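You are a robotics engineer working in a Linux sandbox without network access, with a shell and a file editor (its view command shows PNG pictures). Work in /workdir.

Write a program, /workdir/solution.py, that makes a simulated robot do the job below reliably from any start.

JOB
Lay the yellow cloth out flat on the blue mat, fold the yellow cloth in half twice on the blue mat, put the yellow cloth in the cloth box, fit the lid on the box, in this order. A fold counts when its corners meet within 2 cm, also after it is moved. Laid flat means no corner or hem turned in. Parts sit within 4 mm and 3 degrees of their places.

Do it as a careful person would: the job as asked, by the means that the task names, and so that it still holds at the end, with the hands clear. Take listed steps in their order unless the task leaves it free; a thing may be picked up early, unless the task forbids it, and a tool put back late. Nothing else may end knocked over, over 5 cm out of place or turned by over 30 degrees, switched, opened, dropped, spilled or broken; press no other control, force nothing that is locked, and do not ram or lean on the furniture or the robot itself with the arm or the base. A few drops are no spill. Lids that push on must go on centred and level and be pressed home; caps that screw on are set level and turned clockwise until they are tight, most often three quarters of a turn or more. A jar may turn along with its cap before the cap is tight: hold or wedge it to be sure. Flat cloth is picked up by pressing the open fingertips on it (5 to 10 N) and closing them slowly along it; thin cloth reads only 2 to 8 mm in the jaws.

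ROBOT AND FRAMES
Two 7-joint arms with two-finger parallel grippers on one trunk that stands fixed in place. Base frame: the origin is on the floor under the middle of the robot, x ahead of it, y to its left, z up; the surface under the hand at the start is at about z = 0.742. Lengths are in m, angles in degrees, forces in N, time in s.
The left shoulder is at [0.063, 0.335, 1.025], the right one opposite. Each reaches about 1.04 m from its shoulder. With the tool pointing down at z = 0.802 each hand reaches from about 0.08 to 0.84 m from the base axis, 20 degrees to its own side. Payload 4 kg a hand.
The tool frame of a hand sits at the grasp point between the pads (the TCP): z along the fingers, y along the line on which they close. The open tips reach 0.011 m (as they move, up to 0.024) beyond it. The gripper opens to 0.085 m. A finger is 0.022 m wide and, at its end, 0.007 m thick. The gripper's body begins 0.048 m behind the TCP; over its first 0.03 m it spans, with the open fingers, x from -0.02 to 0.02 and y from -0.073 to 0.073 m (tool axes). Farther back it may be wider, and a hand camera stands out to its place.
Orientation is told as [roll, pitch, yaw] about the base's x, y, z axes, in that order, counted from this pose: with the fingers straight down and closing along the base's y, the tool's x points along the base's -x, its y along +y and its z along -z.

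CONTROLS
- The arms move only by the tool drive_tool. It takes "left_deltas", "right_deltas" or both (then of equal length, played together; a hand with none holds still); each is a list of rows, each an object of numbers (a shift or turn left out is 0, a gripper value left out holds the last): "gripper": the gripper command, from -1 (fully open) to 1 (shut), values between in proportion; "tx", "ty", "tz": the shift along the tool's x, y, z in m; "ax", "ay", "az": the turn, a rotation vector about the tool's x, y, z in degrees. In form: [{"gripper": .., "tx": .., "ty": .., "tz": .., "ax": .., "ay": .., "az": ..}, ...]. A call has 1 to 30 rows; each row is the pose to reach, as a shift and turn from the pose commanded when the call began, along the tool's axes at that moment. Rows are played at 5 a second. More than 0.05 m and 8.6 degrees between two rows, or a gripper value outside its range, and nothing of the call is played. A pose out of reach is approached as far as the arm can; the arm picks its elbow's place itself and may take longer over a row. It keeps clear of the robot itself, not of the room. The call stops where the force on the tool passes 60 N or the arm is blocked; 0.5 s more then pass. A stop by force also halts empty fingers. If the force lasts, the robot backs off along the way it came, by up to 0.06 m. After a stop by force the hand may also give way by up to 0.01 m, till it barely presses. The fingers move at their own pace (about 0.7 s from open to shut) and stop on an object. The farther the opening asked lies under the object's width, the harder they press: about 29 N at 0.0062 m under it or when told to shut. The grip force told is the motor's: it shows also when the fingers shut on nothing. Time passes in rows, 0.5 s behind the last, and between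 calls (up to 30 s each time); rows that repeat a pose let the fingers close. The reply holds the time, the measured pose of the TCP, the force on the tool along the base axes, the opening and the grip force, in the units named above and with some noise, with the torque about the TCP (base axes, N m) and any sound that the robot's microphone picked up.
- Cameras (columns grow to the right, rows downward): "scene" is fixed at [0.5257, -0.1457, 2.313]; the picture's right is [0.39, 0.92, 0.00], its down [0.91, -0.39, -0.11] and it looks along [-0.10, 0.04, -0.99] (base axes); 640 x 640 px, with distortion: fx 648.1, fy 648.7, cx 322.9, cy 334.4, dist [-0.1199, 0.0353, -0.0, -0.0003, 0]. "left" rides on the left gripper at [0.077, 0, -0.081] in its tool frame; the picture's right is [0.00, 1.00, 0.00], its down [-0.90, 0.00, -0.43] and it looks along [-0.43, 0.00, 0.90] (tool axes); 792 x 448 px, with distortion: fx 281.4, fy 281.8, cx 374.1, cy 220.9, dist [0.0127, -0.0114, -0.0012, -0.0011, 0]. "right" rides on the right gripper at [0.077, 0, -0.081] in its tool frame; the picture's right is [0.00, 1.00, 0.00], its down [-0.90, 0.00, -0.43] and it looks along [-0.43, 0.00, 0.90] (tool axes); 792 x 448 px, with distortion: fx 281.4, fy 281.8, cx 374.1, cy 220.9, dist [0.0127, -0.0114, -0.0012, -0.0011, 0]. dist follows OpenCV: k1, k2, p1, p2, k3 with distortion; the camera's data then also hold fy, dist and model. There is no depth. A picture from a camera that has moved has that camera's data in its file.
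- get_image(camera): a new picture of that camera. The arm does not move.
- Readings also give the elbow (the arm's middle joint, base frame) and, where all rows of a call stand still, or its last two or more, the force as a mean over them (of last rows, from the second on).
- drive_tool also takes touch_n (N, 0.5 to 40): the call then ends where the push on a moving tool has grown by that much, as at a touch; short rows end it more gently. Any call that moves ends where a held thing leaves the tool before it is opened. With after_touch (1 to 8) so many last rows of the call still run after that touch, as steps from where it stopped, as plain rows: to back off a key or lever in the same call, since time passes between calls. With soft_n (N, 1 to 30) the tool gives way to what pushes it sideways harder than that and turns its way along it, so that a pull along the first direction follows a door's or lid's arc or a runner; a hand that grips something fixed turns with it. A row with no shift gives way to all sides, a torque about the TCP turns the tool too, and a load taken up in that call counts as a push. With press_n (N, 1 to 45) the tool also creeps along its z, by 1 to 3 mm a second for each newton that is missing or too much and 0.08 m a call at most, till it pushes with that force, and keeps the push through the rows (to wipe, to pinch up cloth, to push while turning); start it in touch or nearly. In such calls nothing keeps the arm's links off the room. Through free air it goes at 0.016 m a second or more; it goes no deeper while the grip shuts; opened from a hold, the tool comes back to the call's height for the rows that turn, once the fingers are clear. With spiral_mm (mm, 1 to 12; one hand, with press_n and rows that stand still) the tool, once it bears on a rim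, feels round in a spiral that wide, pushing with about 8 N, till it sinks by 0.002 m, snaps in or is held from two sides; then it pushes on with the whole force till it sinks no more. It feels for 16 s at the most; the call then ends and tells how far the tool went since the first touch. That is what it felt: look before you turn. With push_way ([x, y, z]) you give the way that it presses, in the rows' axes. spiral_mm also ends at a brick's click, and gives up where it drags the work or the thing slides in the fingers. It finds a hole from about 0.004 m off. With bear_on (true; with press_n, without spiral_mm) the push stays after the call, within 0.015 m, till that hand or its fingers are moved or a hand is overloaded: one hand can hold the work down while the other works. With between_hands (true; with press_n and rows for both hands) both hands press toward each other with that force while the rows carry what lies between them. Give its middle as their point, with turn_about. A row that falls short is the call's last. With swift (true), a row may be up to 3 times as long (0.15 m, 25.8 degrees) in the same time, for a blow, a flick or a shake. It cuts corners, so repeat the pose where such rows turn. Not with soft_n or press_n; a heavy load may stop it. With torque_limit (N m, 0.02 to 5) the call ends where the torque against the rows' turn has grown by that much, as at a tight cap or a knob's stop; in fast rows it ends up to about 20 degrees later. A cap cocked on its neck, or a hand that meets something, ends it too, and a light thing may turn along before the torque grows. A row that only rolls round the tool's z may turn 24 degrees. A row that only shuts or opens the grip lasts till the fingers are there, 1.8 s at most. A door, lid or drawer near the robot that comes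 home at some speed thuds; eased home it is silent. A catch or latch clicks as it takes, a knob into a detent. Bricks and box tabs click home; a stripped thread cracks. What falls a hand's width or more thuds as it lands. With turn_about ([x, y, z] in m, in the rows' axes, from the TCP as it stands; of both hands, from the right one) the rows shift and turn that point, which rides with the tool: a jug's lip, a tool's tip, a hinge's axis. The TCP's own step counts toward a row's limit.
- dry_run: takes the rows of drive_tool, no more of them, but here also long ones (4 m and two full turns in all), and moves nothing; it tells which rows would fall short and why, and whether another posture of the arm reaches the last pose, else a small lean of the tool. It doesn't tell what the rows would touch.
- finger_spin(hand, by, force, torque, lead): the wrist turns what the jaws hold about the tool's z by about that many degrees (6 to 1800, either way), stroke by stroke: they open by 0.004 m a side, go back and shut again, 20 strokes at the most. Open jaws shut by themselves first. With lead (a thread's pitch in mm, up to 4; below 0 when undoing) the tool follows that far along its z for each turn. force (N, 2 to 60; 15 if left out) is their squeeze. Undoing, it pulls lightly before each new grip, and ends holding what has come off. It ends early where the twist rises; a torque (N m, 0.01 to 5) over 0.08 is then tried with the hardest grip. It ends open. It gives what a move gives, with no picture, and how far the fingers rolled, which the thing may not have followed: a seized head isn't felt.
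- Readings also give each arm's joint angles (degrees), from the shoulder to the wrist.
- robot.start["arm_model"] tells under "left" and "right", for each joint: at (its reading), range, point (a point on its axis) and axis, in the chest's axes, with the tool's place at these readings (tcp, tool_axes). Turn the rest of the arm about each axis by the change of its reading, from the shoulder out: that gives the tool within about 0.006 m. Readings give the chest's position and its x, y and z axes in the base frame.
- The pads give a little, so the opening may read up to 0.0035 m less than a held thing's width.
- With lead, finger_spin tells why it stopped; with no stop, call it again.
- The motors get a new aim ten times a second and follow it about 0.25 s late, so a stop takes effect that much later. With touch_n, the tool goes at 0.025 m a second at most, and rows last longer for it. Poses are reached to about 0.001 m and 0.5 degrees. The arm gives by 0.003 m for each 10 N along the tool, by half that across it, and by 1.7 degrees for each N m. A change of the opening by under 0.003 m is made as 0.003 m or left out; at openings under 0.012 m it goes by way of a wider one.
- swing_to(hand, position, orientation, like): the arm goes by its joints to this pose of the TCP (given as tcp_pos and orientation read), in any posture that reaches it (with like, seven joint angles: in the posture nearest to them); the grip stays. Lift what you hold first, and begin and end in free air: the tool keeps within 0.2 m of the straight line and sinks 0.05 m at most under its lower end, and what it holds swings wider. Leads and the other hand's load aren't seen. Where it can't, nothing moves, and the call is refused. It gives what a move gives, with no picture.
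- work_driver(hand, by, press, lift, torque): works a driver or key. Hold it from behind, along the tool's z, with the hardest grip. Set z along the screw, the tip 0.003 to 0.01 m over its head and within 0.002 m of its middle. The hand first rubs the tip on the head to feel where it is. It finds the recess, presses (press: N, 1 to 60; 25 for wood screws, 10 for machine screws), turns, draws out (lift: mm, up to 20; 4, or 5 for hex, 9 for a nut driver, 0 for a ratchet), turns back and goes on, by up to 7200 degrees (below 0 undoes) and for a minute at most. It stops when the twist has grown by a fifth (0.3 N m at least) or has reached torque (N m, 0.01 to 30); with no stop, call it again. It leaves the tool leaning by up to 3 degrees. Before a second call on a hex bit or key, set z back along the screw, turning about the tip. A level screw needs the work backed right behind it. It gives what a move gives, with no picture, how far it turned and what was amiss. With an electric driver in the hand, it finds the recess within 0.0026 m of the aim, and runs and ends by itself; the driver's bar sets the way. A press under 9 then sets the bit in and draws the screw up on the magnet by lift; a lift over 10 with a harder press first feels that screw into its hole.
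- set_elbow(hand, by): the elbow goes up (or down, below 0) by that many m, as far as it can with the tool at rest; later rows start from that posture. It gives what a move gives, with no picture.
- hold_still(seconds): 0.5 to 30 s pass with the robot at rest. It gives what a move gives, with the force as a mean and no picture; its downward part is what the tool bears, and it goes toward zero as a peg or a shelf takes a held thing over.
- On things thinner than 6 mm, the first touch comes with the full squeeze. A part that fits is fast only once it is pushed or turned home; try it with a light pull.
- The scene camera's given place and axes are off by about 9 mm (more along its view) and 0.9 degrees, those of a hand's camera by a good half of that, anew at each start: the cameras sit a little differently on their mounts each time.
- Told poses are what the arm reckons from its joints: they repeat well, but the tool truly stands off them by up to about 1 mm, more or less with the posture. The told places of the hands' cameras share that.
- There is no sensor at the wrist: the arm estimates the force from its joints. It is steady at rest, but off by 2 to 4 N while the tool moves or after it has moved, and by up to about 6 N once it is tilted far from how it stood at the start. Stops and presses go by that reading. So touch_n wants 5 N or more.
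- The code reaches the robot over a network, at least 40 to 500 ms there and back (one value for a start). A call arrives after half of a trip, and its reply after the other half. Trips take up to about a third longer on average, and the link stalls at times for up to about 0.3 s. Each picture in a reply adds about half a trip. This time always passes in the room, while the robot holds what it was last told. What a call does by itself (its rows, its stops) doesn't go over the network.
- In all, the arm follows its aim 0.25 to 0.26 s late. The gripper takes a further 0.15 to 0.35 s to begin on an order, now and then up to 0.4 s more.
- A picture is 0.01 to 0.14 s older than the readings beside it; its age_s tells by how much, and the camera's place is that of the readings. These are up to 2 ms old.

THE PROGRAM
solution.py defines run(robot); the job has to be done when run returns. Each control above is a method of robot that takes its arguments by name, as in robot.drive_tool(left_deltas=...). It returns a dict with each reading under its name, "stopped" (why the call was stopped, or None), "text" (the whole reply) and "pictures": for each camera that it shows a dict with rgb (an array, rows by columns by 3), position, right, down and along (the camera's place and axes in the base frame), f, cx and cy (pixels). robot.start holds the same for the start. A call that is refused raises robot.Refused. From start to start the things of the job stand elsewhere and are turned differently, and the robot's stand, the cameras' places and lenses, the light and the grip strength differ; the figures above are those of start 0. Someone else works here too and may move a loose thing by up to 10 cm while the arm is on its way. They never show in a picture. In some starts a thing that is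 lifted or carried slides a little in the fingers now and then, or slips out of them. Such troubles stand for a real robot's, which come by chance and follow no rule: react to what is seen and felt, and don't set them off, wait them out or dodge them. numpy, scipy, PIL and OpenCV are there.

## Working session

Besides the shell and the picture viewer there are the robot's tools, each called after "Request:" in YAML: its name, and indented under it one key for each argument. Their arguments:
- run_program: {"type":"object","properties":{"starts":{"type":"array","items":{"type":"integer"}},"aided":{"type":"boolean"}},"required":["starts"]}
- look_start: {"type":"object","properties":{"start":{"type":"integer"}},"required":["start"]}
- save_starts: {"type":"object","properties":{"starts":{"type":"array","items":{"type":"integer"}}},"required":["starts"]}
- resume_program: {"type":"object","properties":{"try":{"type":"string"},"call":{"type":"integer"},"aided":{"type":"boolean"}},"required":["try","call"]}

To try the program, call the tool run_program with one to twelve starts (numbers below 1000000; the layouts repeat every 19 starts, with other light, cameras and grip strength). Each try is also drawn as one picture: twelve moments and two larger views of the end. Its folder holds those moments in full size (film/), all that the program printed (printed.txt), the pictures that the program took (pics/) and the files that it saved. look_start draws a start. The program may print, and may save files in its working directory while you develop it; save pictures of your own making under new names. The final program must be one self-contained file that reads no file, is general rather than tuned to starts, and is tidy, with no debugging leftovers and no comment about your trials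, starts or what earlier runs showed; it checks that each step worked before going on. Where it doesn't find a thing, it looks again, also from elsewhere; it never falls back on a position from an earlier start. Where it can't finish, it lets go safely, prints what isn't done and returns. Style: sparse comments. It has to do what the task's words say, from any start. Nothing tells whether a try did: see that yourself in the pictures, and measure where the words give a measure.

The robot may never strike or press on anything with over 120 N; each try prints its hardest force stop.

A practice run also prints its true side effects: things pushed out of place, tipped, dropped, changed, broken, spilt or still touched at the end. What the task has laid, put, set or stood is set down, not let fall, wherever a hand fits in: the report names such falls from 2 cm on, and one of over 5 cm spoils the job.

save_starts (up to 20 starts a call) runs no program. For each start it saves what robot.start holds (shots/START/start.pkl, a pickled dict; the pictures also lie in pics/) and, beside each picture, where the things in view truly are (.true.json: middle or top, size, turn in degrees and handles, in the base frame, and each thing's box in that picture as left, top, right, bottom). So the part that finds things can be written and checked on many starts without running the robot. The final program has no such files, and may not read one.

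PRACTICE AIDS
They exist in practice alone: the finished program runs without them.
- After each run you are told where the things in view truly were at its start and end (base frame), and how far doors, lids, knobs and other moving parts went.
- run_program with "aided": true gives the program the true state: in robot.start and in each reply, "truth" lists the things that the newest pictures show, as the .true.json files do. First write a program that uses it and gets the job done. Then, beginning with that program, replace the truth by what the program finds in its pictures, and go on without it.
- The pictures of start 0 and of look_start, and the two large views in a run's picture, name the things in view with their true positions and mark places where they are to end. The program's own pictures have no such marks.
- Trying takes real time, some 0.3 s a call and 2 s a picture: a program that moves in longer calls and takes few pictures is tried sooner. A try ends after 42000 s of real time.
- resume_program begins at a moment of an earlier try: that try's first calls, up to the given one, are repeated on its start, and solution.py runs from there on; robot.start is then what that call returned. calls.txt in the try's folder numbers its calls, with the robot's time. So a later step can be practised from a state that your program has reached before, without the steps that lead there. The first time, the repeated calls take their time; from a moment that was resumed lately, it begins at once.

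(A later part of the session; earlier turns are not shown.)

```bash
cd /workdir && cat src/b_shape.py src/c_job.py src/d_cloth.py
```

```text
SQUARE, HEM = 0.68, 0.6


def is_yellow(rgb):
    return yellowness(rgb) > 0.08


class Corner:
    """A tip of the outline: its place, the way into the cloth, and how square it is."""

    def __init__(self, xy, inward, score):
        self.xy, self.inward, self.score = xy, inward, score


class Shape:
    """The cloth's outline on the mat."""

    def __init__(self, views, z=0.002):
        self.views = views
        self.grid = Grid((TABLE_EDGE - 0.004, -0.56), (0.28, 0.52), 0.002)
        share = self.grid.share(views, is_yellow, z)
        mask = cv2.morphologyEx((np.nan_to_num(share) > 0.99).astype(np.uint8), cv2.MORPH_CLOSE, np.ones((3, 3)))
        contours = cv2.findContours(mask, cv2.RETR_EXTERNAL, cv2.CHAIN_APPROX_NONE)[0]
        contour = max(contours, key=cv2.contourArea, default=None)
        if contour is None or cv2.contourArea(contour) * self.grid.cell ** 2 < 0.002:
            raise Trouble("the cloth is not in sight")
        self.mask = cv2.drawContours(np.zeros_like(mask), [contour], 0, 1, -1).astype(np.float32)
        self.outline = self.grid.place(contour[:, 0, ::-1])
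        self.cover = self.mask.sum() * self.grid.cell ** 2 / CLOTH ** 2
        self.centre = self.grid.xy[self.mask > 0].mean(0)
        self.loose = np.maximum(self.mask, np.nan_to_num(share, nan=1) > 0).astype(np.float32)

    def sample(self, layer, points):
        cells = ((points - self.grid.low) / self.grid.cell)[..., ::-1].astype(np.float32)
        return cv2.remap(layer, cells.reshape(len(cells), -1, 2), None, cv2.INTER_LINEAR).reshape(cells.shape[:-1])

    def corners(self, radius=0.06):
        """The tips of the outline, the squarest first."""
        angles = np.arange(0, 360, 4)
        fan = heading(angles).T[:, None] * np.linspace(0.012, radius, 8)[:, None]
        cover, loose = (self.sample(m, self.outline[:, None, None] + fan).mean(-1) for m in (self.mask, self.loose))
        off = abs(wrap(angles[:, None] - angles, 360))
        wedge, flanks = off < 45, (off > 45) & (off < 90)
        score = cover @ (wedge / wedge.sum(0)) - loose @ ((off > 45) / flanks.sum(0))
        best = score.max(1) * (self.outline[:, 0] > TABLE_EDGE + 0.007)
        found = []
        for i in np.argsort(-best):
            if best[i] > 0.2 and all(norm(self.outline[i] - c.xy) > 0.05 for c in found):
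                found.append(Corner(self.outline[i], unit(cover[i] @ heading(angles).T), float(best[i])))
        return found

    def hem_near(self, xy):
        """The point of the outline nearest to xy."""
        point = self.outline[np.argmin(norm(self.outline - xy))]
        around = heading(np.arange(0, 360, 10)).T
        return Corner(point, unit(self.sample(self.mask, point + 0.02 * around[None])[0] @ around), 0.0)

    def hem_ends(self, corner):
        """Where the two hems beside a corner cease to run straight, as if there were corners."""
        loop = np.roll(self.outline, -np.argmin(norm(self.outline - corner.xy)), 0)
        for path in (loop, loop[::-1]):
            for k in range(20, len(path)):
                way = unit(path[k] - corner.xy)
                if abs((path[:k] - corner.xy) @ across(way)).max() > 0.014 or unit(path[k] - path[k - 12]) @ way < 0.85:
                    break
            yield Corner(path[k - 8], unit(across(way) * np.sign(corner.inward @ across(way)) - way), HEM)

    def square_corner(self, corner):
        """Where the two hems beside a square corner meet; None if they are not about there."""
        hems = np.array([heading(bearing(corner.inward) + turn) for turn in (-45, 45)])
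        xy = corner.xy
        for span in (0.035, 0.012):
            local = (self.outline - xy) @ hems.T
            beside = [local[(abs(local[:, k]) < span) & (abs(local[:, 1 - k] - span - 0.02) < 0.02), k] for k in (0, 1)]
            if min(map(len, beside)) < 8:
                return None
            xy = xy + np.array([np.median(b) - self.grid.cell / 2 for b in beside]) @ hems
        return Corner(xy, corner.inward, corner.score)

    def rectangle(self):
        """The rectangle that the outline follows best, its yaw within 45 degrees of zero."""
        yaw = wrap(cv2.minAreaRect(np.float32(self.outline * 1000))[2], 90)
        axes = np.array([heading(yaw), heading(yaw + 90)])
        low, high = np.percentile(self.outline @ axes.T, [6, 94], axis=0)
        return Slab((low + high) / 2 @ axes, yaw, high - low + self.grid.cell, 0, 0)

    def misfit(self, slab):
        """How far the outline and the rim of the slab are apart at worst."""
        corners = slab.corners()
        gaps = norm(np.linspace(corners, np.roll(corners, 1, 0), 100).reshape(-1, 1, 2) - self.outline)
        return max(gaps.min(0).max(), gaps.min(1).max())

    def dog_ears(self):
        """The corners of a rectangular outline whose tips are turned in."""
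        slab = self.rectangle()
        corners = [self.square_corner(c) or c for c in (Corner(xy, unit(slab.centre - xy), 1.0) for xy in slab.corners())]
        return [c for c in corners if ((self.outline - c.xy) @ c.inward).min() > 0.0077]

    def about_folded(self, times, misfit):
        """Whether the outline is about that of the cloth lying flat and folded so many times."""
        slab = self.rectangle()
        off = slab.size - CLOTH / np.array([(1, 1), (2, 1), (2, 2)][times])
        return abs(off).max() < 0.0105 and self.misfit(slab) < misfit and self.cover * 2 ** times > 0.955 and not self.overhangs()

    def folded(self, times):
        return self.about_folded(times, 0.018) if times else self.about_folded(0, 0.014) and not self.dog_ears()

    def overhangs(self):
        return self.outline[:, 0].min() < TABLE_EDGE + 0.002


# ---------------------------------------------------------------- the job

LID_PARK = np.array([-0.08, 0.43])
KNOB_HEIGHT, KNOB_GRIP = 0.038, 0.017
FROM_HEM, PINCH = 0.016, 0.041
FAR_HEM = 0.135
STEPS = ("laying the cloth flat", "the first fold", "the second fold", "putting the cloth in the box", "fitting the lid")

# How a fold is laid down: ahead, z, turn of both hands, lean of the right one, opening.
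# The turn and the lean keep the lower half from lagging behind the upper one.
FIRST_LAY = ((-0.16, 0.17, 0, 0, 0), (-0.12, 0.148, 0, 0, 0), (-0.03, 0.08, 0, 0, 0), (0.02, 0.035, 0, 0, 0), (0.065, 0.012, 0, 0, 0),
             (0.077, 0.012, 0, 0, 0.03), (0.092, 0.012, 0, 0, 0.06), (0.115, 0.012, 0, 0, 0.06), (0.115, 0.07, 0, 0, 0.06))
SECOND_LAY = ((-0.16, 0.172, 0, 0, 0), (-0.12, 0.158, 0, 0, 0), (-0.03, 0.095, -2, 0, 0), (0.02, 0.04, -5, 18, 0), (0.06, 0.016, -8, 38, 0),
              (0.09, 0.012, -11, 42, 0), (0.102, 0.017, -11, 34, 0.03), (0.117, 0.012, -11, 0, 0.06), (0.14, 0.012, -11, 0, 0.06),
              (0.14, 0.07, -11, 0, 0.06))

# A pinch at a corner. inset: from the corner to the fingers. carry: the yaw at which the cloth leads to the other hand.
Hold = namedtuple("Hold", "yaw tilt inset carry cost")


class Job:
    def __init__(self, robot):
        self.robot, self.frame = robot, Frame()
        self.arms = Arms(robot, self.frame)
        self.mounts = {camera: np.zeros(6) for camera in ("scene",) + HANDS}
        self.lid = self.box = None
        self.lid_sag = 0.0
        self.held = {}
        self.done = 0

    def look(self, camera):
        picture = self.robot.get_image(camera=camera)["pictures"][camera]
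        return View(picture, self.frame, self.mounts[camera], camera if camera in HANDS else None)

    def bearing_from_shoulder(self, hand, xy):
        return bearing(xy - self.frame.from_base(self.arms.shoulder[hand])[:2])

    def easy_yaw(self, hand, xy, spare=25):
        """A yaw near zero that the wrist takes over xy."""
        side = SIDE[hand]
        return side * max(0.0, side * self.bearing_from_shoulder(hand, xy) + spare)

    def move(self, step=0.045, **paths):
        self.arms.move(paths, step)

    def rise(self, hand, z=0.11):
        return spot(z=max(z, self.arms.at[hand][2]))

    def travel(self, goals, z=0.09):
        """Take hands through free air to new places, one after the other where they would come close."""
        arms = self.arms
        start = {h: np.where(np.arange(7) == 2, max(z, at[2]), at) for h, at in arms.at.items()}
        end = {h: np.where(np.isnan(goals[h]), start[h], goals[h]) if h in goals else start[h] for h in HANDS}
        plans = [[start, end]] + [[start, {**start, h: end[h]}, end] for h in HANDS]
        plan = max(plans, key=lambda stages: min(0.03, *(arms.clearance({h: a[h] + u * (b[h] - a[h]) for h in HANDS})
                                                         for a, b in zip(stages, stages[1:]) for u in np.linspace(0.1, 0.9, 9))))
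        self.move(**{h: [stage[h] for stage in plan] for h in goals})

    def viewpoint(self, hand, xy, z=0.3):
        return spot(xy, z, self.easy_yaw(hand, np.array(xy), 10), OPEN, (0, 0))

    def park(self, hand):
        self.travel({hand: self.viewpoint(hand, (-0.1, 0.43 * SIDE[hand]))})

    # ------------------------------------------------------------ getting ready

    def get_ready(self):
        arms = self.arms
        with suppress(Trouble):
            self.move(**{h: spot(self.frame.from_base(arms.shoulder[h] + [0.32, -0.02 * SIDE[h], 0]), 0.31, grip=OPEN) for h in HANDS})
        for hand in HANDS:
            arms.swing_home(hand)
        views = [self.look(h) for h in HANDS]
        self.find_mat(views)
        self.find_box_and_lid()
        views += self.calibrate()
        self.refine_mat(views)

    def find_mat(self, views):
        mat = locate_mat(views) or locate_mat(views + [self.look("scene")])
        if mat is None:
            raise Trouble("the mat is not in sight")
        self.frame.shift(mat.centre, mat.yaw)
        self.refine_mat(views)

    def refine_mat(self, views):
        mat = Slab((0, 0), 0, MAT, 0, 0)
        if fit_slabs([(mat, views, blueness, 0.08)])[0] > 0.4:
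            self.frame.shift(mat.centre, mat.yaw)
            for slab in filter(None, (self.lid, self.box)):
                slab.centre, slab.yaw = (slab.centre - mat.centre) @ turn_z(mat.yaw)[:2, :2], slab.yaw - mat.yaw
        self.arms.adopt()
        dbg("mat", self.frame.origin, bearing(self.frame.axes[:, 0]), _T.get("blue mat"))  #DBG

    def find_box_and_lid(self):
        self.move(**{h: spot((-0.06, 0.3 * SIDE[h]), 0.33, self.easy_yaw(h, np.array([-0.06, 0.3 * SIDE[h]])), OPEN, (0, 0)) for h in HANDS})
        views = [self.look(h) for h in HANDS]
        self.lid = locate_lid(views)
        self.box = self.lid and locate_box(views, self.lid)
        if not self.box:
            raise Trouble("the box or its lid is not in sight")

    def calibrate(self):
        """Measure how the hand cameras sit, on the lid and on the box."""
        slabs = {"left": self.lid, "right": self.box}
        views = {h: [] for h in HANDS}
        for turn, z, aside in ((175, 0.27, 0), (100, 0.22, 0), (25, 0.27, 0.1), (25, 0.27, -0.1)):
            self.move(**{h: spot(s.centre + [0, aside], z, self.easy_yaw(h, s.centre, turn)) for h, s in slabs.items()})
            for h in HANDS:
                views[h].append(self.look(h))
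        for h, slab in slabs.items():
            quality = fit_slabs([(slab, views[h], whiteness, 0.15)], [self.mounts[h]])
            dbg("calib", h, quality, self.mounts[h], slab.centre, slab.yaw, slab.size)  #DBG
        dbg_truth(self.frame, "box lid"); dbg_truth(self.frame, "cloth box"); dbg_state(self)  #DBG
        return views["left"] + views["right"]

    # ------------------------------------------------------------ handling cloth

    @property
    def middle(self):
        """The y at which the cloth is laid: halfway between box and lid."""
        return (self.box.corners()[:, 1].max() + LID_PARK[1] - LID / 2) / 2

    def survey(self):
        for x, apart in ((-0.09, 0.15), (-0.09, 0.18), (-0.05, 0.34)):
            places = {h: self.viewpoint(h, (x, self.middle + apart * SIDE[h]), 0.33) for h in HANDS}
            with suppress(Trouble):
                self.travel(places)
                for hand in filter(self.arms.awkward, HANDS):
                    with suppress(self.robot.Refused):
                        dbg("SWING", hand)  #DBG
                        self.arms.swing_home(hand)
                        self.travel({hand: places[hand]})
                shape = Shape([self.look(h) for h in HANDS]); dbg_shape(self, shape, "survey"); return shape  #DBG
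                return Shape([self.look(h) for h in HANDS])
        raise Trouble("the cloth is not in sight")

    def survey_with(self, hand):
        views = []
        for y in (0.22, 0.04):
            self.travel({hand: self.viewpoint(hand, (-0.11, self.middle + SIDE[hand] * y), 0.33)})
            views.append(self.look(hand))
        shape = Shape(views[::-1]); dbg_shape(self, shape, "survey1"); return shape  #DBG
        return Shape(views)

    def holds(self, hand, corner, partner=None):
        """The pinches that close about along one of the corner's hems, the handiest first.

        partner: where the other hand holds the cloth."""
        side, inward = SIDE[hand], bearing(corner.inward)
        toward = self.bearing_from_shoulder(hand, corner.xy + 0.04 * corner.inward)
        swing = wrap(-90 * side - (inward if partner is None else bearing(partner - corner.xy)), 360)
        options = []
        for quarter, skew in product(range(4), range(-40, 41, 10)):
            turn = (side * (inward + 45 + 90 * quarter + skew - toward) + 3) % 360 - 3
            yaw, along = toward + side * turn, 45 if quarter % 2 else -45
            inset = 0.048 * heading(inward + along) + 0.026 * heading(inward - along) if corner.score >= HEM else 0.03 * corner.inward
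            xy = corner.xy + inset
            tilt = self.arms.level_tilt(hand, xy, yaw, 28) if turn < 280 and self.box.distance(xy) > 0.035 else None
            if tilt is None:
                continue
            camera = np.array([[0.1, 0.025, -0.11], [0.1, -0.025, -0.11]]) @ (self.arms.leaning(tilt) @ turn_z(yaw) @ DOWN).T
            carry = side * (yaw + swing) if partner is not None else 50 + wrap(side * (yaw + swing) - 50, 360)
            twist = abs(carry - np.clip(carry, 0, 100))
            if xy[0] + camera[:, 0].max() < SIGN_X and twist < 100:
                cost = 2 * abs(skew) + norm(tilt) + twist + 0.6 * abs(carry - (90 if partner is not None else 45))
                options.append(Hold(yaw, tilt, inset, side * carry, cost))
        return sorted(options, key=lambda hold: hold.cost)

    def two_holds(self, corners):
        """The handiest pinches, by hand, that leave each other room; None if there are none."""
        pairs = product(*(self.holds(h, corners[h], corners[OTHER[h]].xy)[:14] for h in HANDS))
        for pair in sorted(pairs, key=lambda pair: pair[0].cost + pair[1].cost):
            holds = dict(zip(HANDS, pair))
            if self.arms.clearance({h: self.over(corners[h], holds[h]) for h in HANDS}) > 0.005:
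                return holds
        return None

    @staticmethod
    def over(corner, hold, z=0.09, grip=OPEN):
        return spot(corner.xy + hold.inset, z, hold.yaw, grip, hold.tilt)

    def touch(self, hands):
        self.move(0.02, **{h: spot(z=min(0.014, self.arms.at[h][2])) for h in hands})
        for hand in hands:
            if not self.arms.move({hand: spot(z=-0.018)}, 0.004, touch_n=6):
                raise Trouble("the fingers did not meet the mat")

    def slide_fingers(self, widths, press, still=0):
        """Open or shut the fingers slowly while their tips press on the cloth. still: the way to a finger that stays in place."""
        paths = {}
        for h, width in widths.items():
            at = self.arms.at[h]
            first, last = max(at[6], 0.015), max(width, 0.015)
            steps = [0] * int(at[6] == 0) + list(np.linspace(first, last, 1 + round(abs(last - first) / 0.005)))
            paths[h] = [spot(at[:2] + still * (at[6] - w) / 2, grip=w,
                             z=at[2] - press + finger_shortfall(at[6]) - finger_shortfall(w) + 0.0003 * (k % 2))
                        for k, w in enumerate(steps)] + [spot(grip=width)]
        self.move(**paths)

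    def pinch_here(self, hands, press, still=0, thickest=0.006):
        """Press the open fingertips on the cloth, shut them and lift a little. Returns the hands that got nothing."""
        arms = self.arms
        self.touch(hands)
        self.held.update({h: arms.at[h][3] for h in hands})
        with suppress(Slipped):
            self.slide_fingers(dict.fromkeys(hands, 0), press, still)
        lift = [spot(z=0.015, grip=0), spot()]
        paths = {h: lift for h in hands}
        anew = {h: [spot(z=arms.at[h][2] + 0.001), spot(grip=0.014), spot(), spot(grip=0), spot(), *lift] for h in hands}
        for _ in range(3):
            with suppress(Slipped):
                self.move(0.01, **paths)
            dbg("GRIP", _, *[f"{h[0]}:{arms.width(h) * 1000:.1f}/{arms.squeeze(h):.0f}" for h in paths])  #DBG
            paths = {h: anew[h] for h in hands if arms.width(h) > 0.0007 and (arms.squeeze(h) < 8 or arms.width(h) > thickest)}
            if not paths:
                break
        empty = [h for h in hands if arms.width(h) < 0.0007]
        if empty: dbg("MISS", empty)  #DBG
        for h in empty:
            del self.held[h]
        return empty

    def corner_under(self, hand, corner):
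        """The corner as it is seen from close by."""
        near = Shape([self.look(hand)])
        seen = (corner.score > SQUARE and near.square_corner(corner)
                or min(near.corners(0.04) + [near.hem_near(corner.xy)], key=lambda c: norm(c.xy - corner.xy) - 0.02 * (c.score > 0)))
        dbg_map("close", self, near.views, [seen.xy, corner.xy], [near.outline]); dbg("close", hand, corner.xy, seen.xy, round(seen.score, 2))  #DBG
        if norm(seen.xy - corner.xy) > 0.025 or seen.inward @ corner.inward < (0.5 if seen.score else 0):
            raise Trouble("the cloth is no longer where it was seen")
        return Corner(seen.xy, corner.inward, corner.score)

    def pinch(self, corners, holds):
        """Pinch up the top layer at these corners."""
        for attempt in range(3):
            self.travel({h: self.over(c, holds[h]) for h, c in corners.items()})
            corners = {h: self.corner_under(h, c) for h, c in corners.items()}
            self.move(0.03, **{h: self.over(c, holds[h], 0.05, PINCH + 0.004 * attempt) for h, c in corners.items()})
            empty = self.pinch_here(corners, 0.0025 + 0.0007 * attempt)
            self.held.update({h: holds[h].carry for h in corners if h not in empty})
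            if not empty:
                return
            corners = {h: Corner(corners[h].xy, corners[h].inward, 0.5) for h in empty}
        raise Trouble("the cloth could not be pinched")

    def check_holds(self):
        for hand in self.held:
            if self.arms.width(hand) < 0.0004:
                raise Trouble(f"the {hand} hand has lost the cloth")

    def release(self, width):
        """Set the pinched cloth down and draw the pleat out with the opening fingers."""
        hands = list(self.held)
        self.touch(hands)
        self.slide_fingers(dict.fromkeys(hands, width), 0.0018)
        self.held = {}
        self.move(0.02, **{h: spot(z=0.06) for h in hands})

    def unhand(self, hands):
        self.held = {h: yaw for h, yaw in self.held.items() if h not in hands}
        self.move(0.025, **{h: [spot(grip=max(0.055, self.arms.at[h][6])), spot(), self.rise(h, 0.08)] for h in hands})

    def holding(self, hand, x, aside, z, lean=0):
        """A waypoint on the hand's own side at which the held cloth leads toward the other hand."""
        side, xy = SIDE[hand], np.array([x, self.middle + SIDE[hand] * aside])
        return spot(xy, z, side * np.clip(side * self.held[hand], side * self.easy_yaw(hand, xy, 0), 100), None, (0, side * lean))

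    def pair(self, x, z, gap):
        return {h: self.holding(h, x, gap / 2, z, np.clip(300 * (0.27 - gap), 0, 25)) for h in HANDS}

    def move_pair(self, waypoints, step=0.03, **options):
        self.arms.move({h: [w[h] for w in waypoints] for h in HANDS}, step, **options)
        self.check_holds()

    def gap(self):
        return norm(self.arms.tip("left") - self.arms.tip("right"))

    def trail(self, hand):
        """Hang the cloth from one hand and draw it out along the mat."""
        path = ((-0.02, -0.06, max(0.3, self.arms.at[hand][2])), (0.07, -0.19, 0.45), (0.06, -0.17, 0.44),
                (-0.04, 0.0, 0.29), (-0.135, 0.16, 0.11), (-0.17, 0.22, 0.025), (-0.17, 0.22, 0.015))
        self.move(0.03, **{hand: [self.rise(hand)] + [self.holding(hand, *point) for point in path]})
        self.check_holds()

    def let_go(self):
        """Bring whatever cloth the hands still hold down on the mat, and open them."""
        arms = self.arms
        for most in (2, 1, 1):
            with suppress(Trouble):
                held = [h for h in self.held if 0.0003 < arms.width(h) < 0.02][:most]
                self.held = {h: self.held[h] for h in held}
                for h in set(HANDS) - set(held):
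                    self.open_hand(h, 0.055)
                    self.move(**{h: self.rise(h, 0.07)})
                astray = any(arms.at[h][2] > 0.06 or arms.at[h][0] < TABLE_EDGE + 0.045 for h in held)
                if astray and len(held) == 1:
                    self.park(OTHER[held[0]])
                    self.trail(held[0])
                elif astray:
                    shift = [-0.05, self.middle] - np.mean([arms.at[h][:2] for h in held], 0)
                    self.move(0.025, **{h: [spot(arms.at[h][:2] + shift), spot(z=0.04)] for h in held})
                break
        self.unhand(HANDS)
```

```bash
cd /workdir && cat src/f_fold.py src/z_run.py src/dbg.py
```

```text
    # ------------------------------------------------------------ folding

    def edge_under(self, hand, xy, out, length=CLOTH):
        """The middle of a straight edge, as it is seen from close by."""
        shape, axes = Shape([self.look(hand)]), np.array([out, across(out)])
        local = (shape.outline - xy) @ axes.T
        beside = local[abs(local[:, 0] + 0.035) < 0.025, 1]
        parts = local[(abs(local) < [0.025, 0.04]).all(1), 0], beside[abs(beside - length / 2) < 0.025], beside[abs(beside + length / 2) < 0.025]
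        dbg_map("edge", self, shape.views, [xy], [shape.outline]); dbg("edge", hand, [round(float(np.median(p)), 4) if len(p) else None for p in parts])  #DBG
        if min(map(len, parts)) < 6:
            raise Trouble("the cloth is no longer where it was seen")
        hem, one_end, other_end = map(np.median, parts)
        return xy + np.array([hem + shape.grid.cell / 2, (one_end + other_end) / 2]) @ axes

    def pinch_ridge(self):
        """Pinch up a ridge from one hand to the other."""
        empty = HANDS
        for press in (0.0022, 0.0026, 0.003):
            empty = self.pinch_here(empty, press)
            if not empty:
                snap(self, "pinch")  #DBG
                return
            self.move(**{h: [spot(z=0.035), spot(grip=PINCH)] for h in empty})
        raise Trouble("the cloth could not be pinched")

    def fold(self, centre, way, path):
        """Lift the ridge till both halves hang from it, and lay them down together along way."""
        start = dict(self.arms.at)
        span = start["left"][:2] - start["right"][:2]

        def at(ahead, z, turn, lean, grip):
            turn += wrap(bearing(across(way)) - bearing(span), 360)
            axes = turn_z(turn)[:2, :2]
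            return {h: spot(centre + ahead * way + SIDE[h] * axes @ span / 2, z, s[3] + turn, grip,
                            axes @ (s[4:6] - (h == "right") * lean * across(unit(span)))) for h, s in start.items()}

        self.move_pair([{h: spot(z=z) for h in HANDS} for z in (0.14, 0.15, 0.16, 0.17, 0.185, 0.185)], 0.015)
        tr(self, "up")  #DBG
        self.move_pair([at(-0.16, 0.19, 0, 0, 0)] * 5, 0.02)
        tr(self, "hang")  #DBG
        self.move_pair([at(*point) for point in path[:-4]], 0.015)
        _A[0] += path[-1][2]; tr(self, "down")  #DBG
        self.held = {}
        self.move_pair([at(*point) for point in path[-4:]], 0.01)

    def fold_once(self, slab):
        """Halve the cloth and leave it askew, so that the arms pass each other at the second fold."""
        outs = {h: heading(slab.yaw + 90 * SIDE[h]) for h in HANDS}
        edges = {h: slab.centre + out * slab.size[1] / 2 for h, out in outs.items()}
        self.travel({h: spot(edges[h] - FROM_HEM * outs[h], 0.09, slab.yaw + 90 * SIDE[h], PINCH, (0, 0)) for h in HANDS})
        self.move(**{h: spot(self.edge_under(h, edges[h], outs[h]) - FROM_HEM * outs[h] - 0.0025 * heading(slab.yaw), 0.04) for h in HANDS})
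        self.pinch_ridge()
        centre = np.array([max(-0.04, self.frame.from_base([0.43, 0, 0])[0]), self.middle + 0.01])
        askew = np.clip(self.bearing_from_shoulder("left", centre + [0.02, 0.14]) + 40, 10, 35)
        _A[0] = askew  #DBG
        self.fold(centre, heading(askew), FIRST_LAY)

    def strip_under(self, xy, inward):
        """The open edge near xy, and how wide a strip of the lower layer shows there."""
        offsets = np.arange(-0.02, 0.045, 0.0005)
        places = xy + np.linspace(-0.06, 0.06, 120)[:, None, None] * across(inward) + offsets[:, None] * inward
        red = self.look("right").sample(at_height(places, 0.001))[0][..., 0].reshape(12, 10, -1).mean(1)
        red /= np.percentile(red, 85, axis=1, keepdims=True) + 1
        edges = offsets[np.argmax(red > 0.7, 1)]
        if abs(np.median(edges) - 0.01) > 0.02:
            raise Trouble("the cloth is no longer where it was seen")
        shadow = cv2.morphologyEx(red, cv2.MORPH_BLACKHAT, np.ones((1, 9))) * (abs(offsets - edges[:, None] - 0.01) < 0.0085)
        strips = (offsets[shadow.argmax(1)] - edges)[shadow.max(1) > 0.04]
        dbg("STRIP", np.round(edges[::5] * 1000).astype(int), np.round(strips * 1000).astype(int), int(100 * np.median(shadow.max(1))))  #DBG
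        return xy + np.median(edges) * inward, np.median(strips) if len(strips) > 3 else 0.0

    def draw_back(self, creases, out, stroke):
        """Hands pin the crease with one finger and draw the upper layer toward it with the other."""
        self.travel({h: spot(xy - 0.042 * out, 0.05, bearing(out) + 90 * SIDE[h], 0.055, (0, 0)) for h, xy in creases.items()}, 0.05)
        self.touch(list(creases))
        self.slide_fingers(dict.fromkeys(creases, 0.055 - stroke), 0.0025, out)

    def fold_again(self, slab):
        """Fold across the first crease. At the open edge a strip of the lower layer is bared and pinched; the upper layer rides on it."""
        out = heading(slab.yaw)
        hem = slab.centre - out * slab.size[0] / 2
        for attempt in range(6):
            self.travel({"right": spot(hem + 0.02 * out, 0.05, slab.yaw, PINCH, -14 * out)}, 0.05)
            hem, strip = self.strip_under(hem, out)
            tr(self, "drag")  #DBG
            crease = hem + slab.size[0] * out
            if strip > 0.0074:
                break
            if strip > 0.0058:
                self.draw_back({"left": crease}, out, 0.011 - strip)
            else:
                self.draw_back({h: crease + 0.12 * SIDE[h] * across(out) for h in HANDS}, out, 0.018 - 1.8 * strip)
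        else:
            raise Trouble("the lower layer does not show")
        self.travel({"left": spot(crease - FROM_HEM * out, 0.08, slab.yaw + 180, PINCH, 4 * out)}, 0.05)
        hem, crease = self.edge_under("right", hem, -out), self.edge_under("left", crease, out)
        self.move(0.025, left=spot(crease - FROM_HEM * out, 0.025), right=spot(hem + (np.clip(strip - 0.0035, 0.004, 0.007) - FINGER / 2) * out, 0.016, tilt=2 * out))
        self.pinch_ridge()
        self.fold((hem + crease) / 2 - 0.01 * (out + across(out)), -across(out), SECOND_LAY)

    def top_view(self, slab):
        self.travel({"right": spot(slab.corners()[1] + 0.035 * heading(slab.yaw - 45), 0.075, slab.yaw - 45, OPEN, (0, 0))})
        snap(self, "top")  #DBG

    def stow(self, slab):
        """Stand the second crease up between the fingers and draw the cloth over the rim, so that its layers never hang apart."""
        body = heading(slab.yaw + 90)
        edge = slab.centre - body * slab.size[1] / 2
        self.park("left")
        self.top_view(slab)
        self.measure_box()
        self.travel({"right": spot(edge + 0.03 * body, 0.09, slab.yaw - 180, 0.04, (0, 0))})
        seen = Shape([self.look("right")]).hem_near(edge)
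        if norm(seen.xy - edge) > 0.008:
            raise Trouble("the cloth is no longer where it was seen")
        self.move(0.03, right=spot(seen.xy + 0.01 * body, 0.05, tilt=-3 * body))
        if self.pinch_here(["right"], 0.003, body, thickest=0.02):
            raise Trouble("the cloth could not be pinched")
        snap(self, "gather")  #DBG
        box, body = self.box, heading(self.box.yaw + 90)
        for path in (((0.19, 0.035),), ((0.15, 0.085), (0.06, 0.085), (-0.025, 0.06), (-0.075, 0.02))):
            self.move(0.015, right=[spot(z=0.035)] + [spot(box.centre + way * body, z, box.yaw - 180, None, (0, 0)) for way, z in path])
            self.check_holds()
            tr(self, "drawn")  #DBG
        self.release(0.03)
        tr(self, "released")  #DBG
        _A[0] = 0  #DBG

    def cloth_in_box(self):
        """Whether the cloth lies in the box, still folded."""
        self.measure_box()
        try:
            shape = Shape([self.look("right")], 0.007)
        except Trouble:
            return False
        dbg_shape(self, shape, "boxed"); snap(self, "boxed")  #DBG
        slab = shape.rectangle()
        self.top_view(slab)
        return self.box.distance(shape.outline).max() < 0 and abs(slab.size - CLOTH / 2).max() < 0.018 and shape.misfit(slab) < 0.025

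    # ------------------------------------------------------------ all steps in order

    def pack_cloth(self):
        """Go on from whatever state the cloth is seen in, till it lies folded in the box."""
        folds = 0
        for _ in range(16):
            shape = self.survey()
            folds = next((n for n in (folds, folds - 1) if n > 0 and shape.folded(n)), 0)
            if not shape.folded(folds):
                self.done = 0
                shape = self.spread(shape)
            self.done = folds + 1
            dbg("STEP", STEPS[self.done])  #DBG
            try:
                (self.fold_once, self.fold_again, self.stow)[folds](shape.rectangle())
            except Trouble as trouble:
                dbg("TROUBLE", trouble)  #DBG
                self.let_go()
            if folds == 2 and self.cloth_in_box():
                self.done = 4
                return
            folds = min(folds + 1, 2)
        raise Trouble("the cloth does not stay folded")

    def work(self):
        self.get_ready()
        self.carry_lid(LID_PARK)
        self.pack_cloth()
        self.fit_lid()
        self.done = 5

    def withdraw(self):
        for step in (self.let_go, lambda: self.park("left"), lambda: self.park("right")):
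            with suppress(Trouble, self.robot.Refused):
                step()


def run(robot):
    robot = DbgRobot(robot)  #DBG
    job = Job(robot)
    try:
        job.work()
    except (Trouble, robot.Refused) as trouble:
        print(f"Not done: {', '.join(STEPS[job.done:])} ({trouble}).")
    except Exception:  #DBG
        dbg(_tb.format_exc()); print(_tb.format_exc()[-60:]); return  #DBG
    job.withdraw()
    job.look("right"); dbg("END", job.done); dbg_truth(job.frame, "box lid"); dbg_truth(job.frame, "cloth box")  #DBG

import time as _time, json as _json, traceback as _tb
_log = open("log.txt", "w")
_T = {}
_N = [0]
_LIMIT = [380]
def dbg(*a):
    print(*[np.round(x, 4).tolist() if isinstance(x, (np.ndarray, float)) else x for x in a], file=_log, flush=True)
def dbg_note(reply):
    for t in reply.get("truth") or []:
        _T[t["name"] + (" top" if "top" in t and t["name"] != "blue mat" else "")] = t
def dbg_move(arms, track, options):
    r = arms.reply
    for h in track:
        dbg(f"    #{_N[0]} t={r['clock']:.1f} {h[0]}", arms.tip(h), "err %.4f" % norm(arms.measured(h)[0] - arms.aim[h][0]), "yaw %.0f" % arms.at[h][3],
            "F", np.round(arms.force(h), 1), "w", r[h + "_grip_width"], r[h + "_grasp_force"], "q", np.round(r[h + "_joint angles"]).astype(int).tolist(), (r["stopped"] or "")[:110])
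    extra = [l for l in r["text"].split("\n") if "sound" in l or "reach" in l or "heard" in l]
    if extra: dbg("    !!", extra)
def dbg_truth(frame, what="yellow cloth"):
    t = _T.get(what)
    if t is None: return None
    if what == "yellow cloth":
        k = frame.from_base(np.array(t["own_corners"]))
        dbg("  TRUE cloth", np.round(k, 3), "open", t["lies_open"], "top %.3f" % (t["top_z"] - TABLE_Z), "gaps", [int(1000 * d) for d in sorted(norm(k[i] - k[j]) for i in range(4) for j in range(i)) if d < 0.12]); return k
    c = frame.from_base(np.array(t.get("centre", t.get("top"))))
    dbg("  TRUE", what, c, "yaw %.1f" % wrap(t["yaw"] - bearing(frame.axes[:, 0]), 90), "tilt", t.get("tilt")); return c
class DbgRobot:
    def __init__(self, robot):
        self._r, self.start, self.Refused = robot, robot.start, robot.Refused
        dbg_note(robot.start)
    def __getattr__(self, name):
        def call(**kw):
            _N[0] += 1
            if _N[0] > _LIMIT[0]: raise RuntimeError("call limit")
            rep = getattr(self._r, name)(**kw); dbg_note(rep); return rep
        return call
def dbg_map(name, job, views, marks=(), lines=(), low=(-0.3, -0.3), high=(0.26, 0.36)):
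    if name == "boxed": low, high = (-0.3, -0.68), (0.26, -0.02)
    g = Grid(low, high, 0.001); ims = []
    for v in views:
        rgb, clear = v.sample(at_height(g.xy, 0)); im = np.ascontiguousarray((rgb * np.where(clear, 1, 0.5)[..., None])[..., ::-1].astype(np.uint8))
        px = lambda p: tuple(int(round(x)) for x in ((np.asarray(p)[:2] - g.low) / g.cell)[::-1])
        for l in lines: cv2.polylines(im, [np.array([px(p) for p in l])], True, (0, 0, 255), 1)
        for i, m in enumerate(marks): cv2.circle(im, px(m), 5, (0, 0, 255) if i == 0 else (255, 0, 255), 1)
        ims.append(im)
    cv2.imwrite(f"m{_N[0]:03d}_{name}.jpg", np.hstack(ims), [1, 92])
_S = {}
def dbg_state(job):
    sl = lambda x: [x.centre.tolist(), x.yaw]
    _S[_N[0]] = dict(origin=job.frame.origin.tolist(), axes=job.frame.axes.tolist(), mounts={k: v.tolist() for k, v in job.mounts.items()},
                     lid=sl(job.lid), box=sl(job.box), held={h: float(x) for h, x in job.held.items()})
    _json.dump(_S, open("state.json", "w"))
def dbg_resume(robot):
    """A job as it stood in an earlier try (RESUME is put in by build.py)."""
    robot = DbgRobot(robot); _N[0] = RESUME["call"]
    start = dict(robot.start)
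    if "left_tcp_pos" not in start: start = dict(robot._r.hold_still(seconds=0.5)); _N[0] += 1
    start["arm_model"] = RESUME["arm_model"]; robot.start = start
    job = Job(robot)
    job.frame.origin, job.frame.axes = np.array(RESUME["origin"]), np.array(RESUME["axes"])
    for k, v in RESUME["mounts"].items(): job.mounts[k][:] = v
    job.lid = Slab(*RESUME.get("lid", [LID_PARK, 0]), LID, LID_HEIGHT, LID_HEIGHT)
    job.box = Slab(*RESUME.get("box", [[-0.046, -0.344], 0]), BOX, 0.002, BOX_HEIGHT)
    job.held = dict(RESUME.get("held", {}))
    for h in HANDS:
        job.arms.at[h][3] = 130 * SIDE[h]
        if job.arms.width(h) < 0.01: job.arms.at[h][6] = 0
    job.arms.adopt()
    return job
def dbg_shape(job, shape, name, marks=None):
    cs = shape.corners(); dbg_state(job)
    r = shape.rectangle()
    dbg(f"[{_N[0]}]", name, "cover %.3f" % shape.cover, "rect %.3fx%.3f yaw %.0f misfit %.3f" % (*r.size, r.yaw, shape.misfit(r)), "corners", [(np.round(c.xy, 3).tolist(), round(bearing(c.inward)), round(c.score, 2)) for c in cs])
    dbg_truth(job.frame)
    dbg_map(name, job, shape.views, marks if marks is not None else [c.xy for c in cs], [shape.outline])
def snap(job, name, hands=("right",)):
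    for h in hands:
        v = job.look(h); cv2.imwrite(f"r{_N[0]:03d}_{name}_{h[0]}.jpg", v.rgb[..., ::-1].astype(np.uint8), [1, 92])
    dbg_state(job); t = _T.get("yellow cloth")
    if t is None: return
    k = job.frame.from_base(np.array(t["own_corners"])) @ turn_z(_A[0])
    dbg("--", _N[0], name, " ".join("(%d %d %d)" % tuple(np.round(p * 1000)) for p in k), "top %d" % (1000 * (t["top_z"] - TABLE_Z)), "gaps", [int(1000 * d) for d in sorted(norm(k[i] - k[j]) for i in range(4) for j in range(i)) if d < 0.12])
_A = [23]
def tr(job, name):
    dbg_state(job); t = _T.get("yellow cloth")
    if t is None: return
    k = job.frame.from_base(np.array(t["own_corners"])) @ turn_z(_A[0])
    dbg("--", _N[0], name, " ".join("(%d %d %d)" % tuple(np.round(p * 1000)) for p in k), "top %d" % (1000 * (t["top_z"] - TABLE_Z)), "gaps", [int(1000 * d) for d in sorted(norm(k[i] - k[j]) for i in range(4) for j in range(i)) if d < 0.12][-2:])
```

```bash
cd /workdir && cat src/e_spread.py src/g_lid.py
```

```text
    # ------------------------------------------------------------ laying the cloth flat

    def lay(self):
        """Lift the cloth, draw it taut and drag it down over the mat.

        What comes down as a whole sheet is drawn on till the held hem is past the table's edge, where its pleat can drop out."""
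        way = unit(self.arms.at["left"][:2] - self.arms.at["right"][:2])

        def aloft(gap):
            return {h: spot([-0.03, self.middle] + SIDE[h] * way * gap / 2, 0.37) for h in HANDS}

        self.move_pair([{h: self.rise(h, 0.1) for h in HANDS}, aloft(max(0.17, self.gap() - 0.01))])
        if way[1] < 0.9:
            self.move_pair([aloft(0.34)], 0.004, touch_n=5)
        self.move_pair([self.pair(0.06, 0.37, np.clip(self.gap() - 0.01, 0.17, 0.27))])
        self.move_pair([self.pair(0.06, 0.37, 0.42)], 0.004, touch_n=5)
        gap = self.gap() - 0.005
        dbg("gap", gap, self.held); _A[0] = 0; snap(self, "taut")  #DBG
        self.move_pair([self.pair(x, z, gap) for x, z in [(0.14, 0.37)] * 4 + [(0.135, 0.31), (-0.1, 0.13)]], 0.025)
        whole = gap > 0.24 and self.covers((0.065, self.middle - 0.14), (0.105, self.middle + 0.14))
        self.move_pair([self.pair(TABLE_EDGE + (-0.035 if whole else 0.05), 0.025, gap)], 0.025)
        self.unhand(HANDS)

    def covers(self, low, high):
        share = Grid(low, high, 0.004).share([self.look(h) for h in HANDS], is_yellow)
        dbg("WHOLE", "%.2f %.2f" % (np.nanmean(share), np.isfinite(share).mean())); dbg_truth(self.frame)  #DBG
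        return np.nansum(share) > 0.8 * max(np.isfinite(share).sum(), share.size / 3)

    @staticmethod
    def side_tips(shape, held):
        """Places on the sides of the drawn-out cloth, first those that stick out most."""
        distance = norm(shape.outline - held)
        aside = across(unit(shape.outline[np.argmax(distance)] - held))
        flank = sorted(shape.outline[abs(distance - 0.26) < 0.03], key=lambda xy: xy @ aside)
        tips = [c for c in shape.corners() if 0.19 < norm(c.xy - held) < 0.35] + [shape.hem_near(xy) for xy in flank[:1] + flank[-1:]]
        return sorted(tips, key=lambda c: -abs((c.xy - held) @ aside) - 0.15 * c.score)

    def open_out(self, shape):
        """Draw the cloth out by one corner, then lay it from that corner and one of its sides."""
        options = [(c, hold) for c in shape.corners() for hold in self.holds("left", c)[:1]]
        if not options:
            return self.fetch(shape)
        corner, hold = max(options, key=lambda option: option[0].score + 2 * norm(option[0].xy - shape.centre))
        self.park("right")
        self.pinch({"left": corner}, {"left": hold})
        self.trail("left")
        self.move(left=spot(tilt=(0, 22)))
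        left = self.arms.at["left"]
        for corner in self.side_tips(self.survey_with("right"), left[:2]):
            for hold in self.holds("right", corner, left[:2])[:6]:
                if self.arms.clearance({"left": left, "right": self.over(corner, hold)}) > 0:
                    dbg("pick", corner.xy, corner.score, hold)  #DBG
                    self.pinch({"right": corner}, {"right": hold})
                    return self.lay()
        self.unhand(["left"])

    def fetch(self, shape):
        """Pinch the cloth where it is easiest to reach, also in the box, and bring it to the middle of the mat."""
        room = np.minimum(cv2.distanceTransform(shape.mask.astype(np.uint8), cv2.DIST_L2, 3) * shape.grid.cell, 0.035)
        ease = np.minimum(room, abs(self.box.distance(shape.grid.xy)) - 0.015) - 0.02 * norm(shape.grid.xy - [-0.08, self.middle])
        xy = shape.grid.xy[np.unravel_index(np.argmax(ease), ease.shape)]
        hand = "left" if xy[1] > self.middle else "right"
        self.park(OTHER[hand])
        self.travel({hand: spot(xy, 0.1, self.easy_yaw(hand, xy, 60), 0.05, (0, 0))}, 0.1)
        self.arms.move({hand: spot(z=-0.018)}, 0.004, touch_n=6)
        self.held[hand] = self.arms.at[hand][3]
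        self.slide_fingers({hand: 0}, 0.003)
        self.move(0.03, **{hand: spot(z=0.36)})
        self.trail(hand)
        self.unhand([hand])

    def hem_to_lift(self, shape):
        """The ends of the best stretch of hem that begins at a square corner, and their holds; None if none shows."""
        corners = [c for c in shape.corners() if c.score > (HEM if shape.cover > 0.45 else SQUARE)]
        pairs = list(permutations(corners, 2))
        pairs += [pair for c in corners if c.score > SQUARE for end in shape.hem_ends(c) for pair in permutations((c, end))]
        options = []
        for left, right in pairs:
            length, along = norm(left.xy - right.xy), unit(left.xy - right.xy)
            inner = across(along) * np.sign((shape.centre - left.xy) @ across(along))
            if 0.21 < length < 0.37 and along[1] > -0.3 and min(left.inward @ unit(inner - along), right.inward @ unit(inner + along)) > 0.88:
                ends = {"left": left, "right": right}
                if holds := self.two_holds(ends):
                    merit = 2 * length + sum(c.score + c.xy[0] - holds[h].cost / 600 for h, c in ends.items()) / 2
                    options.append((merit, ends, holds))
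        return max(options, key=lambda option: option[0])[1:] if options else None

    @staticmethod
    def far_corners(shape):
        """The two far corners by hand, if the cloth lies in its full width and hangs over the table's edge."""
        slab = shape.rectangle()
        if shape.overhangs() and slab.size[0] > 0.22 and 0.32 < slab.size[1] < 0.39 and shape.cover * CLOTH ** 2 > 0.9 * slab.size.prod():
            ways = {h: heading(slab.yaw + 45 * SIDE[h]) for h in HANDS}
            return {h: Corner(shape.outline[np.argmax(shape.outline @ way)], -way, 0.0) for h, way in ways.items()}
        return None

    @staticmethod
    def slack_diagonal(shape):
        """Where four square corners show, the two that lie across the shorter diagonal, by hand; else None."""
        corners = sorted([c for c in shape.corners()[:4] if c.score > 0.72], key=lambda c: bearing(c.xy - shape.centre))
        if len(corners) < 4 or shape.cover < 0.8:
            return None
        ends = min((corners[::2], corners[1::2]), key=lambda ends: norm(ends[0].xy - ends[1].xy))
        if 0.012 < CLOTH * 2 ** 0.5 - norm(ends[0].xy - ends[1].xy) < 0.09:
            return dict(zip(HANDS, sorted(ends, key=lambda c: -c.xy[1])))
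        return None

    def drag(self, corners, shifts):
        """Press the shut fingertips on two corners and move them through these shifts."""
        places = {h: c.xy + 0.026 * c.inward for h, c in corners.items()}
        self.travel({h: spot(xy, 0.06, self.easy_yaw(h, xy, 10), 0, (0, 0)) for h, xy in places.items()})
        self.touch(HANDS)
        self.move(0.01, **{h: [spot(z=self.arms.at[h][2] - 0.0012)] + [spot(xy + shift) for shift in shifts[h]] + [spot()] for h, xy in places.items()})
        self.move(0.02, **{h: spot(z=0.06) for h in HANDS})

    def stretch(self, corners):
        span = corners["left"].xy - corners["right"].xy
        self.drag(corners, {h: [SIDE[h] * unit(span) * (CLOTH * 2 ** 0.5 - norm(span)) / 2] for h in HANDS})

    def draw_in(self, corners):
        """Draw the far hem taut and on, till the whole cloth is on the mat."""
        span = corners["left"].xy - corners["right"].xy
        width = min(norm(span) + 0.025, CLOTH + 0.002)
        self.drag(corners, {h: [SIDE[h] * unit(span) * (width - norm(span)) / 2, [FAR_HEM, self.middle + SIDE[h] * width / 2] - c.xy]
                            for h, c in corners.items()})

    def brush(self, corner):
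        """Sweep a turned-in tip outward, with the shut fingers just clear of the cloth, and press it flat."""
        hand = "left" if corner.xy[1] > self.middle else "right"
        start, end = (corner.xy + depth * corner.inward for depth in (0.07, 0.012))
        self.travel({hand: spot(start, 0.06, self.easy_yaw(hand, start, 10), 0, (0, 0))})
        self.touch([hand])
        self.move(0.008, **{hand: [spot(z=self.arms.at[hand][2] + 0.0015), spot(end)]})
        tr(self, "swept")  #DBG
        self.touch([hand])
        self.move(0.02, **{hand: spot(z=0.06)})
        tr(self, "pressed")  #DBG

    def spread(self, shape):
        """Work on the cloth till it lies flat."""
        lays = stretches = 0
        for _ in range(24):
            far, diagonal = self.far_corners(shape), self.slack_diagonal(shape)
            try:
                if self.box.distance(shape.centre) < 0.03:
                    self.fetch(shape)
                elif far and stretches < 2:
                    dbg("STEP draw")  #DBG
                    stretches += 1
                    self.draw_in(far)
                elif shape.about_folded(0, 0.03) and shape.dog_ears() and stretches < 3:
                    dbg("STEP brush")  #DBG
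                    stretches += 1
                    self.brush(min(shape.dog_ears(), key=lambda c: c.xy[0]))
                elif diagonal and stretches < 3:
                    dbg("STEP stretch")  #DBG
                    stretches += 1
                    self.stretch(diagonal)
                elif lays < (6 if shape.cover > 0.6 else 3) and (hem := self.hem_to_lift(shape)):
                    dbg("STEP", "hem" if min(c.score for c in hem[0].values()) == HEM else "edge", "%.0f" % (100 * norm(hem[0]["left"].xy - hem[0]["right"].xy))); dbg([c.xy for c in hem[0].values()], hem[1])  #DBG
                    lays, stretches = lays + 1, 0
                    self.pinch(*hem)
                    self.lay()
                else:
                    dbg("STEP open")  #DBG
                    lays = stretches = 0
                    self.open_out(shape)
            except Trouble as trouble:
                dbg("TROUBLE", trouble)  #DBG
                self.let_go()
            shape = self.survey()
            if shape.folded(0):
                return shape
        raise Trouble("the cloth does not lie flat")

    # ------------------------------------------------------------ box and lid

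    def look_down(self, hand, xy):
        self.travel({hand: self.viewpoint(hand, xy, 0.27)}, 0.11)
        return self.look(hand)

    def measure_box(self):
        for aside in ((0, 0), (0.05, 0.05), (-0.03, -0.06)):
            view = self.look_down("right", self.box.centre + aside)
            box = locate_box([view], self.lid)
            if box and fit_slabs([(box, [view], whiteness, 0.15)])[0] > 0.6:
                self.box = box
                dbg("measure box", box.centre, box.yaw, box.size); dbg_truth(self.frame, "cloth box")  #DBG
                return
        raise Trouble("the box is not in sight")

    def find_knob(self, hand):
        """Look for the lid's knob from above; it may be on the mat or on the box."""
        for xy in (self.lid.centre, np.array([-0.05, 0.3 * SIDE[hand]]), np.array([-0.05, self.middle])):
            knob = locate_knob(self.look_down(hand, xy))
            if knob is not None:
                self.lid.centre = knob
                dbg("find knob", knob); dbg_truth(self.frame, "box lid"); dbg_state(self)  #DBG
                return
        raise Trouble("the lid is not in sight")

    def knob_under(self, hand, top):
        """Where the knob is, seen from just above it."""
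        grid = Grid(self.lid.centre - 0.07, self.lid.centre + 0.07, 0.001)
        view = self.look(hand)
        green = np.nan_to_num(grid.share([view], is_green, top)).astype(np.float32)
        fits = cv2.filter2D(green, -1, disc(16), borderType=cv2.BORDER_CONSTANT)
        if fits.max() < 0.8:
            raise Trouble("the lid is no longer where it was seen")
        places = grid.xy[fits > fits.max() - 0.03]
        return places[np.argmax(norm(places - view.pose()[0][:2]))]

    def take_lid(self, hand):
        """Grip the knob and lift the lid a little."""
        arms, xy = self.arms, self.lid.centre
        toward = self.bearing_from_shoulder(hand, xy)
        yaws = [toward + SIDE[hand] * turn for turn in (75, 180)]
        stances = [(yaw, tilt) for yaw, tilt in ((yaw, arms.level_tilt(hand, xy, yaw)) for yaw in yaws) if tilt is not None]
        if not stances:
            raise Trouble("the lid is out of reach")
        yaw, tilt = min(stances, key=lambda stance: round(norm(stance[1]) / 8))
        top = KNOB_HEIGHT
        if self.box.distance(xy) < 0.7 * LID:
            self.travel({hand: spot(xy, 0.1, yaw, 0, tilt)}, 0.11)
            arms.move({hand: spot(z=top - 0.005)}, 0.005, touch_n=5)
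            top = max(top, arms.tip(hand)[2])
        self.travel({hand: spot(xy, top + 0.05, yaw, OPEN, tilt)}, 0.11)
        for height in (0.02, 0.005):
            self.move(**{hand: spot(xy, top + height)})
            before, xy = xy, self.knob_under(hand, top)
            dbg("knob", xy, top)  #DBG
        if norm(xy - before) > 0.006:
            raise Trouble("the lid is no longer where it was seen")
        if arms.move({hand: [spot(xy), spot(z=top - KNOB_HEIGHT + KNOB_GRIP)]}, 0.005, touch_n=8):
            raise Trouble("the fingers met the knob")
        self.move(**{hand: spot(grip=0)})
        self.move(0.01, **{hand: spot(z=arms.at[hand][2] + 0.012)})
        self.check_knob(hand)

    def check_knob(self, hand):
        self.lid.centre = self.arms.at[hand][:2].copy()
        if not 0.027 < self.arms.width(hand) < 0.036:
            raise Trouble("the knob is not in the fingers")

    def lid_waypoint(self, hand, xy, yaw):
        """Where the hand has to go so that the lid, as it now sits in the fingers, has this place and yaw."""
        view, at = self.look(hand), self.arms.at[hand]
        eye, z = view.pose()[0], at[2] - KNOB_GRIP + LID_HEIGHT
        grid = Grid(at[:2] - 0.25, at[:2] + 0.25, 0.004)
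        lid = Slab(*best_rectangle(grid, grid.share([view], is_pale, z), (LID, LID), range(-45, 45, 2), norm(grid.xy - at[:2]) < 0.005)[:2], LID, z, z)
        quality = fit_slabs([(lid, [view], whiteness, 0.15)])[0]
        slid = eye + (at_height(lid.centre, z) - eye) * LID / lid.size[0] - at_height(at[:2], z)
        slid *= quality > 0.6 and 0.005 < norm(slid) < 0.03
        self.lid_sag = -slid[2]
        dbg("held", lid.centre, lid.yaw, lid.size[0], quality, slid); dbg_truth(self.frame, "box lid")  #DBG
        turn = wrap(yaw - lid.yaw, 90)
        return spot(xy - slid[:2], yaw=at[3] + turn, tilt=turn_z(turn)[:2, :2] @ at[4:6])

    def open_hand(self, hand, width=OPEN):
        """Open the hand; if it holds the lid, lower that first till it rests."""
        arms = self.arms
        if arms.at[hand][6] == 0 and arms.width(hand) > 0.02:
            arms.move({hand: spot(z=KNOB_GRIP - 0.004)}, 0.004, touch_n=6)
        self.move(**{hand: spot(grip=max(width, arms.at[hand][6]))})

    def carry_lid(self, xy):
        """Bring the lid to xy on the mat, square to the box."""
        for _ in range(5):
            hand = "left" if max(xy[1], self.lid.centre[1]) > self.middle + 0.1 else "right"
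            try:
                self.park(OTHER[hand])
                self.take_lid(hand)
                self.move(0.025, **{hand: self.lid_waypoint(hand, xy, self.box.yaw)})
                self.check_knob(hand)
            except Trouble as trouble:
                dbg("TROUBLE", trouble)  #DBG
                pass
            self.open_hand(hand)
            self.find_knob(hand)
            if norm(self.lid.centre - xy) < 0.025:
                return
        raise Trouble("the lid could not be moved")

    def seat_lid(self):
        """Set the held lid into the box's mouth and press it home."""
        arms, box = self.arms, self.box
        above = KNOB_GRIP + BOX_HEIGHT + 0.014
        self.move(0.02, right=self.lid_waypoint("right", box.centre + unit(self.lid.centre - box.centre) * 0.3, box.yaw))
        self.move(0.02, right=[spot(z=above + self.lid_sag), spot(box.centre)])
        for twist in (0, 0, 1, -1):
            self.check_knob("right")
            self.move(0.005, right=self.lid_waypoint("right", box.centre, box.yaw + twist))
            home = KNOB_GRIP + BOX_HEIGHT - LID_PLUG + self.lid_sag
            arms.move({"right": spot(z=home - 0.008)}, 0.003, touch_n=6)
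            if arms.tip("right")[2] > home + 0.0028:
                arms.feel_round("right")
            dbg("seat", arms.tip("right"), home)  #DBG
            if arms.tip("right")[2] < home + 0.0028:
                arms.move({"right": spot(z=home - 0.012)}, 0.002, touch_n=15)
                return
            self.move(0.005, right=spot(z=above + self.lid_sag))
        self.move(0.005, right=self.lid_waypoint("right", box.centre, box.yaw))

    def lid_sits(self):
        """Press on two opposite corners of the lid and feel whether both are down on the rim."""
        heights = []
        for corner in self.box.corners()[::2]:
            xy = self.box.centre + 0.75 * (corner - self.box.centre)
            self.travel({"right": spot(xy, 0.1, self.easy_yaw("right", xy), 0, (0, 0))}, 0.1)
            self.move(right=spot(z=0.068))
            self.arms.move({"right": spot(z=0.035)}, 0.002, touch_n=6)
            heights.append(self.arms.tip("right")[2] - (BOX_HEIGHT + LID_HEIGHT - LID_PLUG))
        dbg("heights", np.array(heights))  #DBG
        return -0.006 < min(heights) and max(heights) < 0.0008

    def fit_lid(self):
        for _ in range(3):
            self.carry_lid(np.array([-0.07, self.middle]))
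            try:
                self.park("left")
                self.measure_box()
                self.take_lid("right")
                self.seat_lid()
            except Trouble as trouble:
                dbg("TROUBLE", trouble)  #DBG
                pass
            self.open_hand("right")
            self.find_knob("right")
            if norm(self.lid.centre - self.box.centre) < 0.025 and self.lid_sits():
                return
        raise Trouble("the lid does not sit on the box")
```

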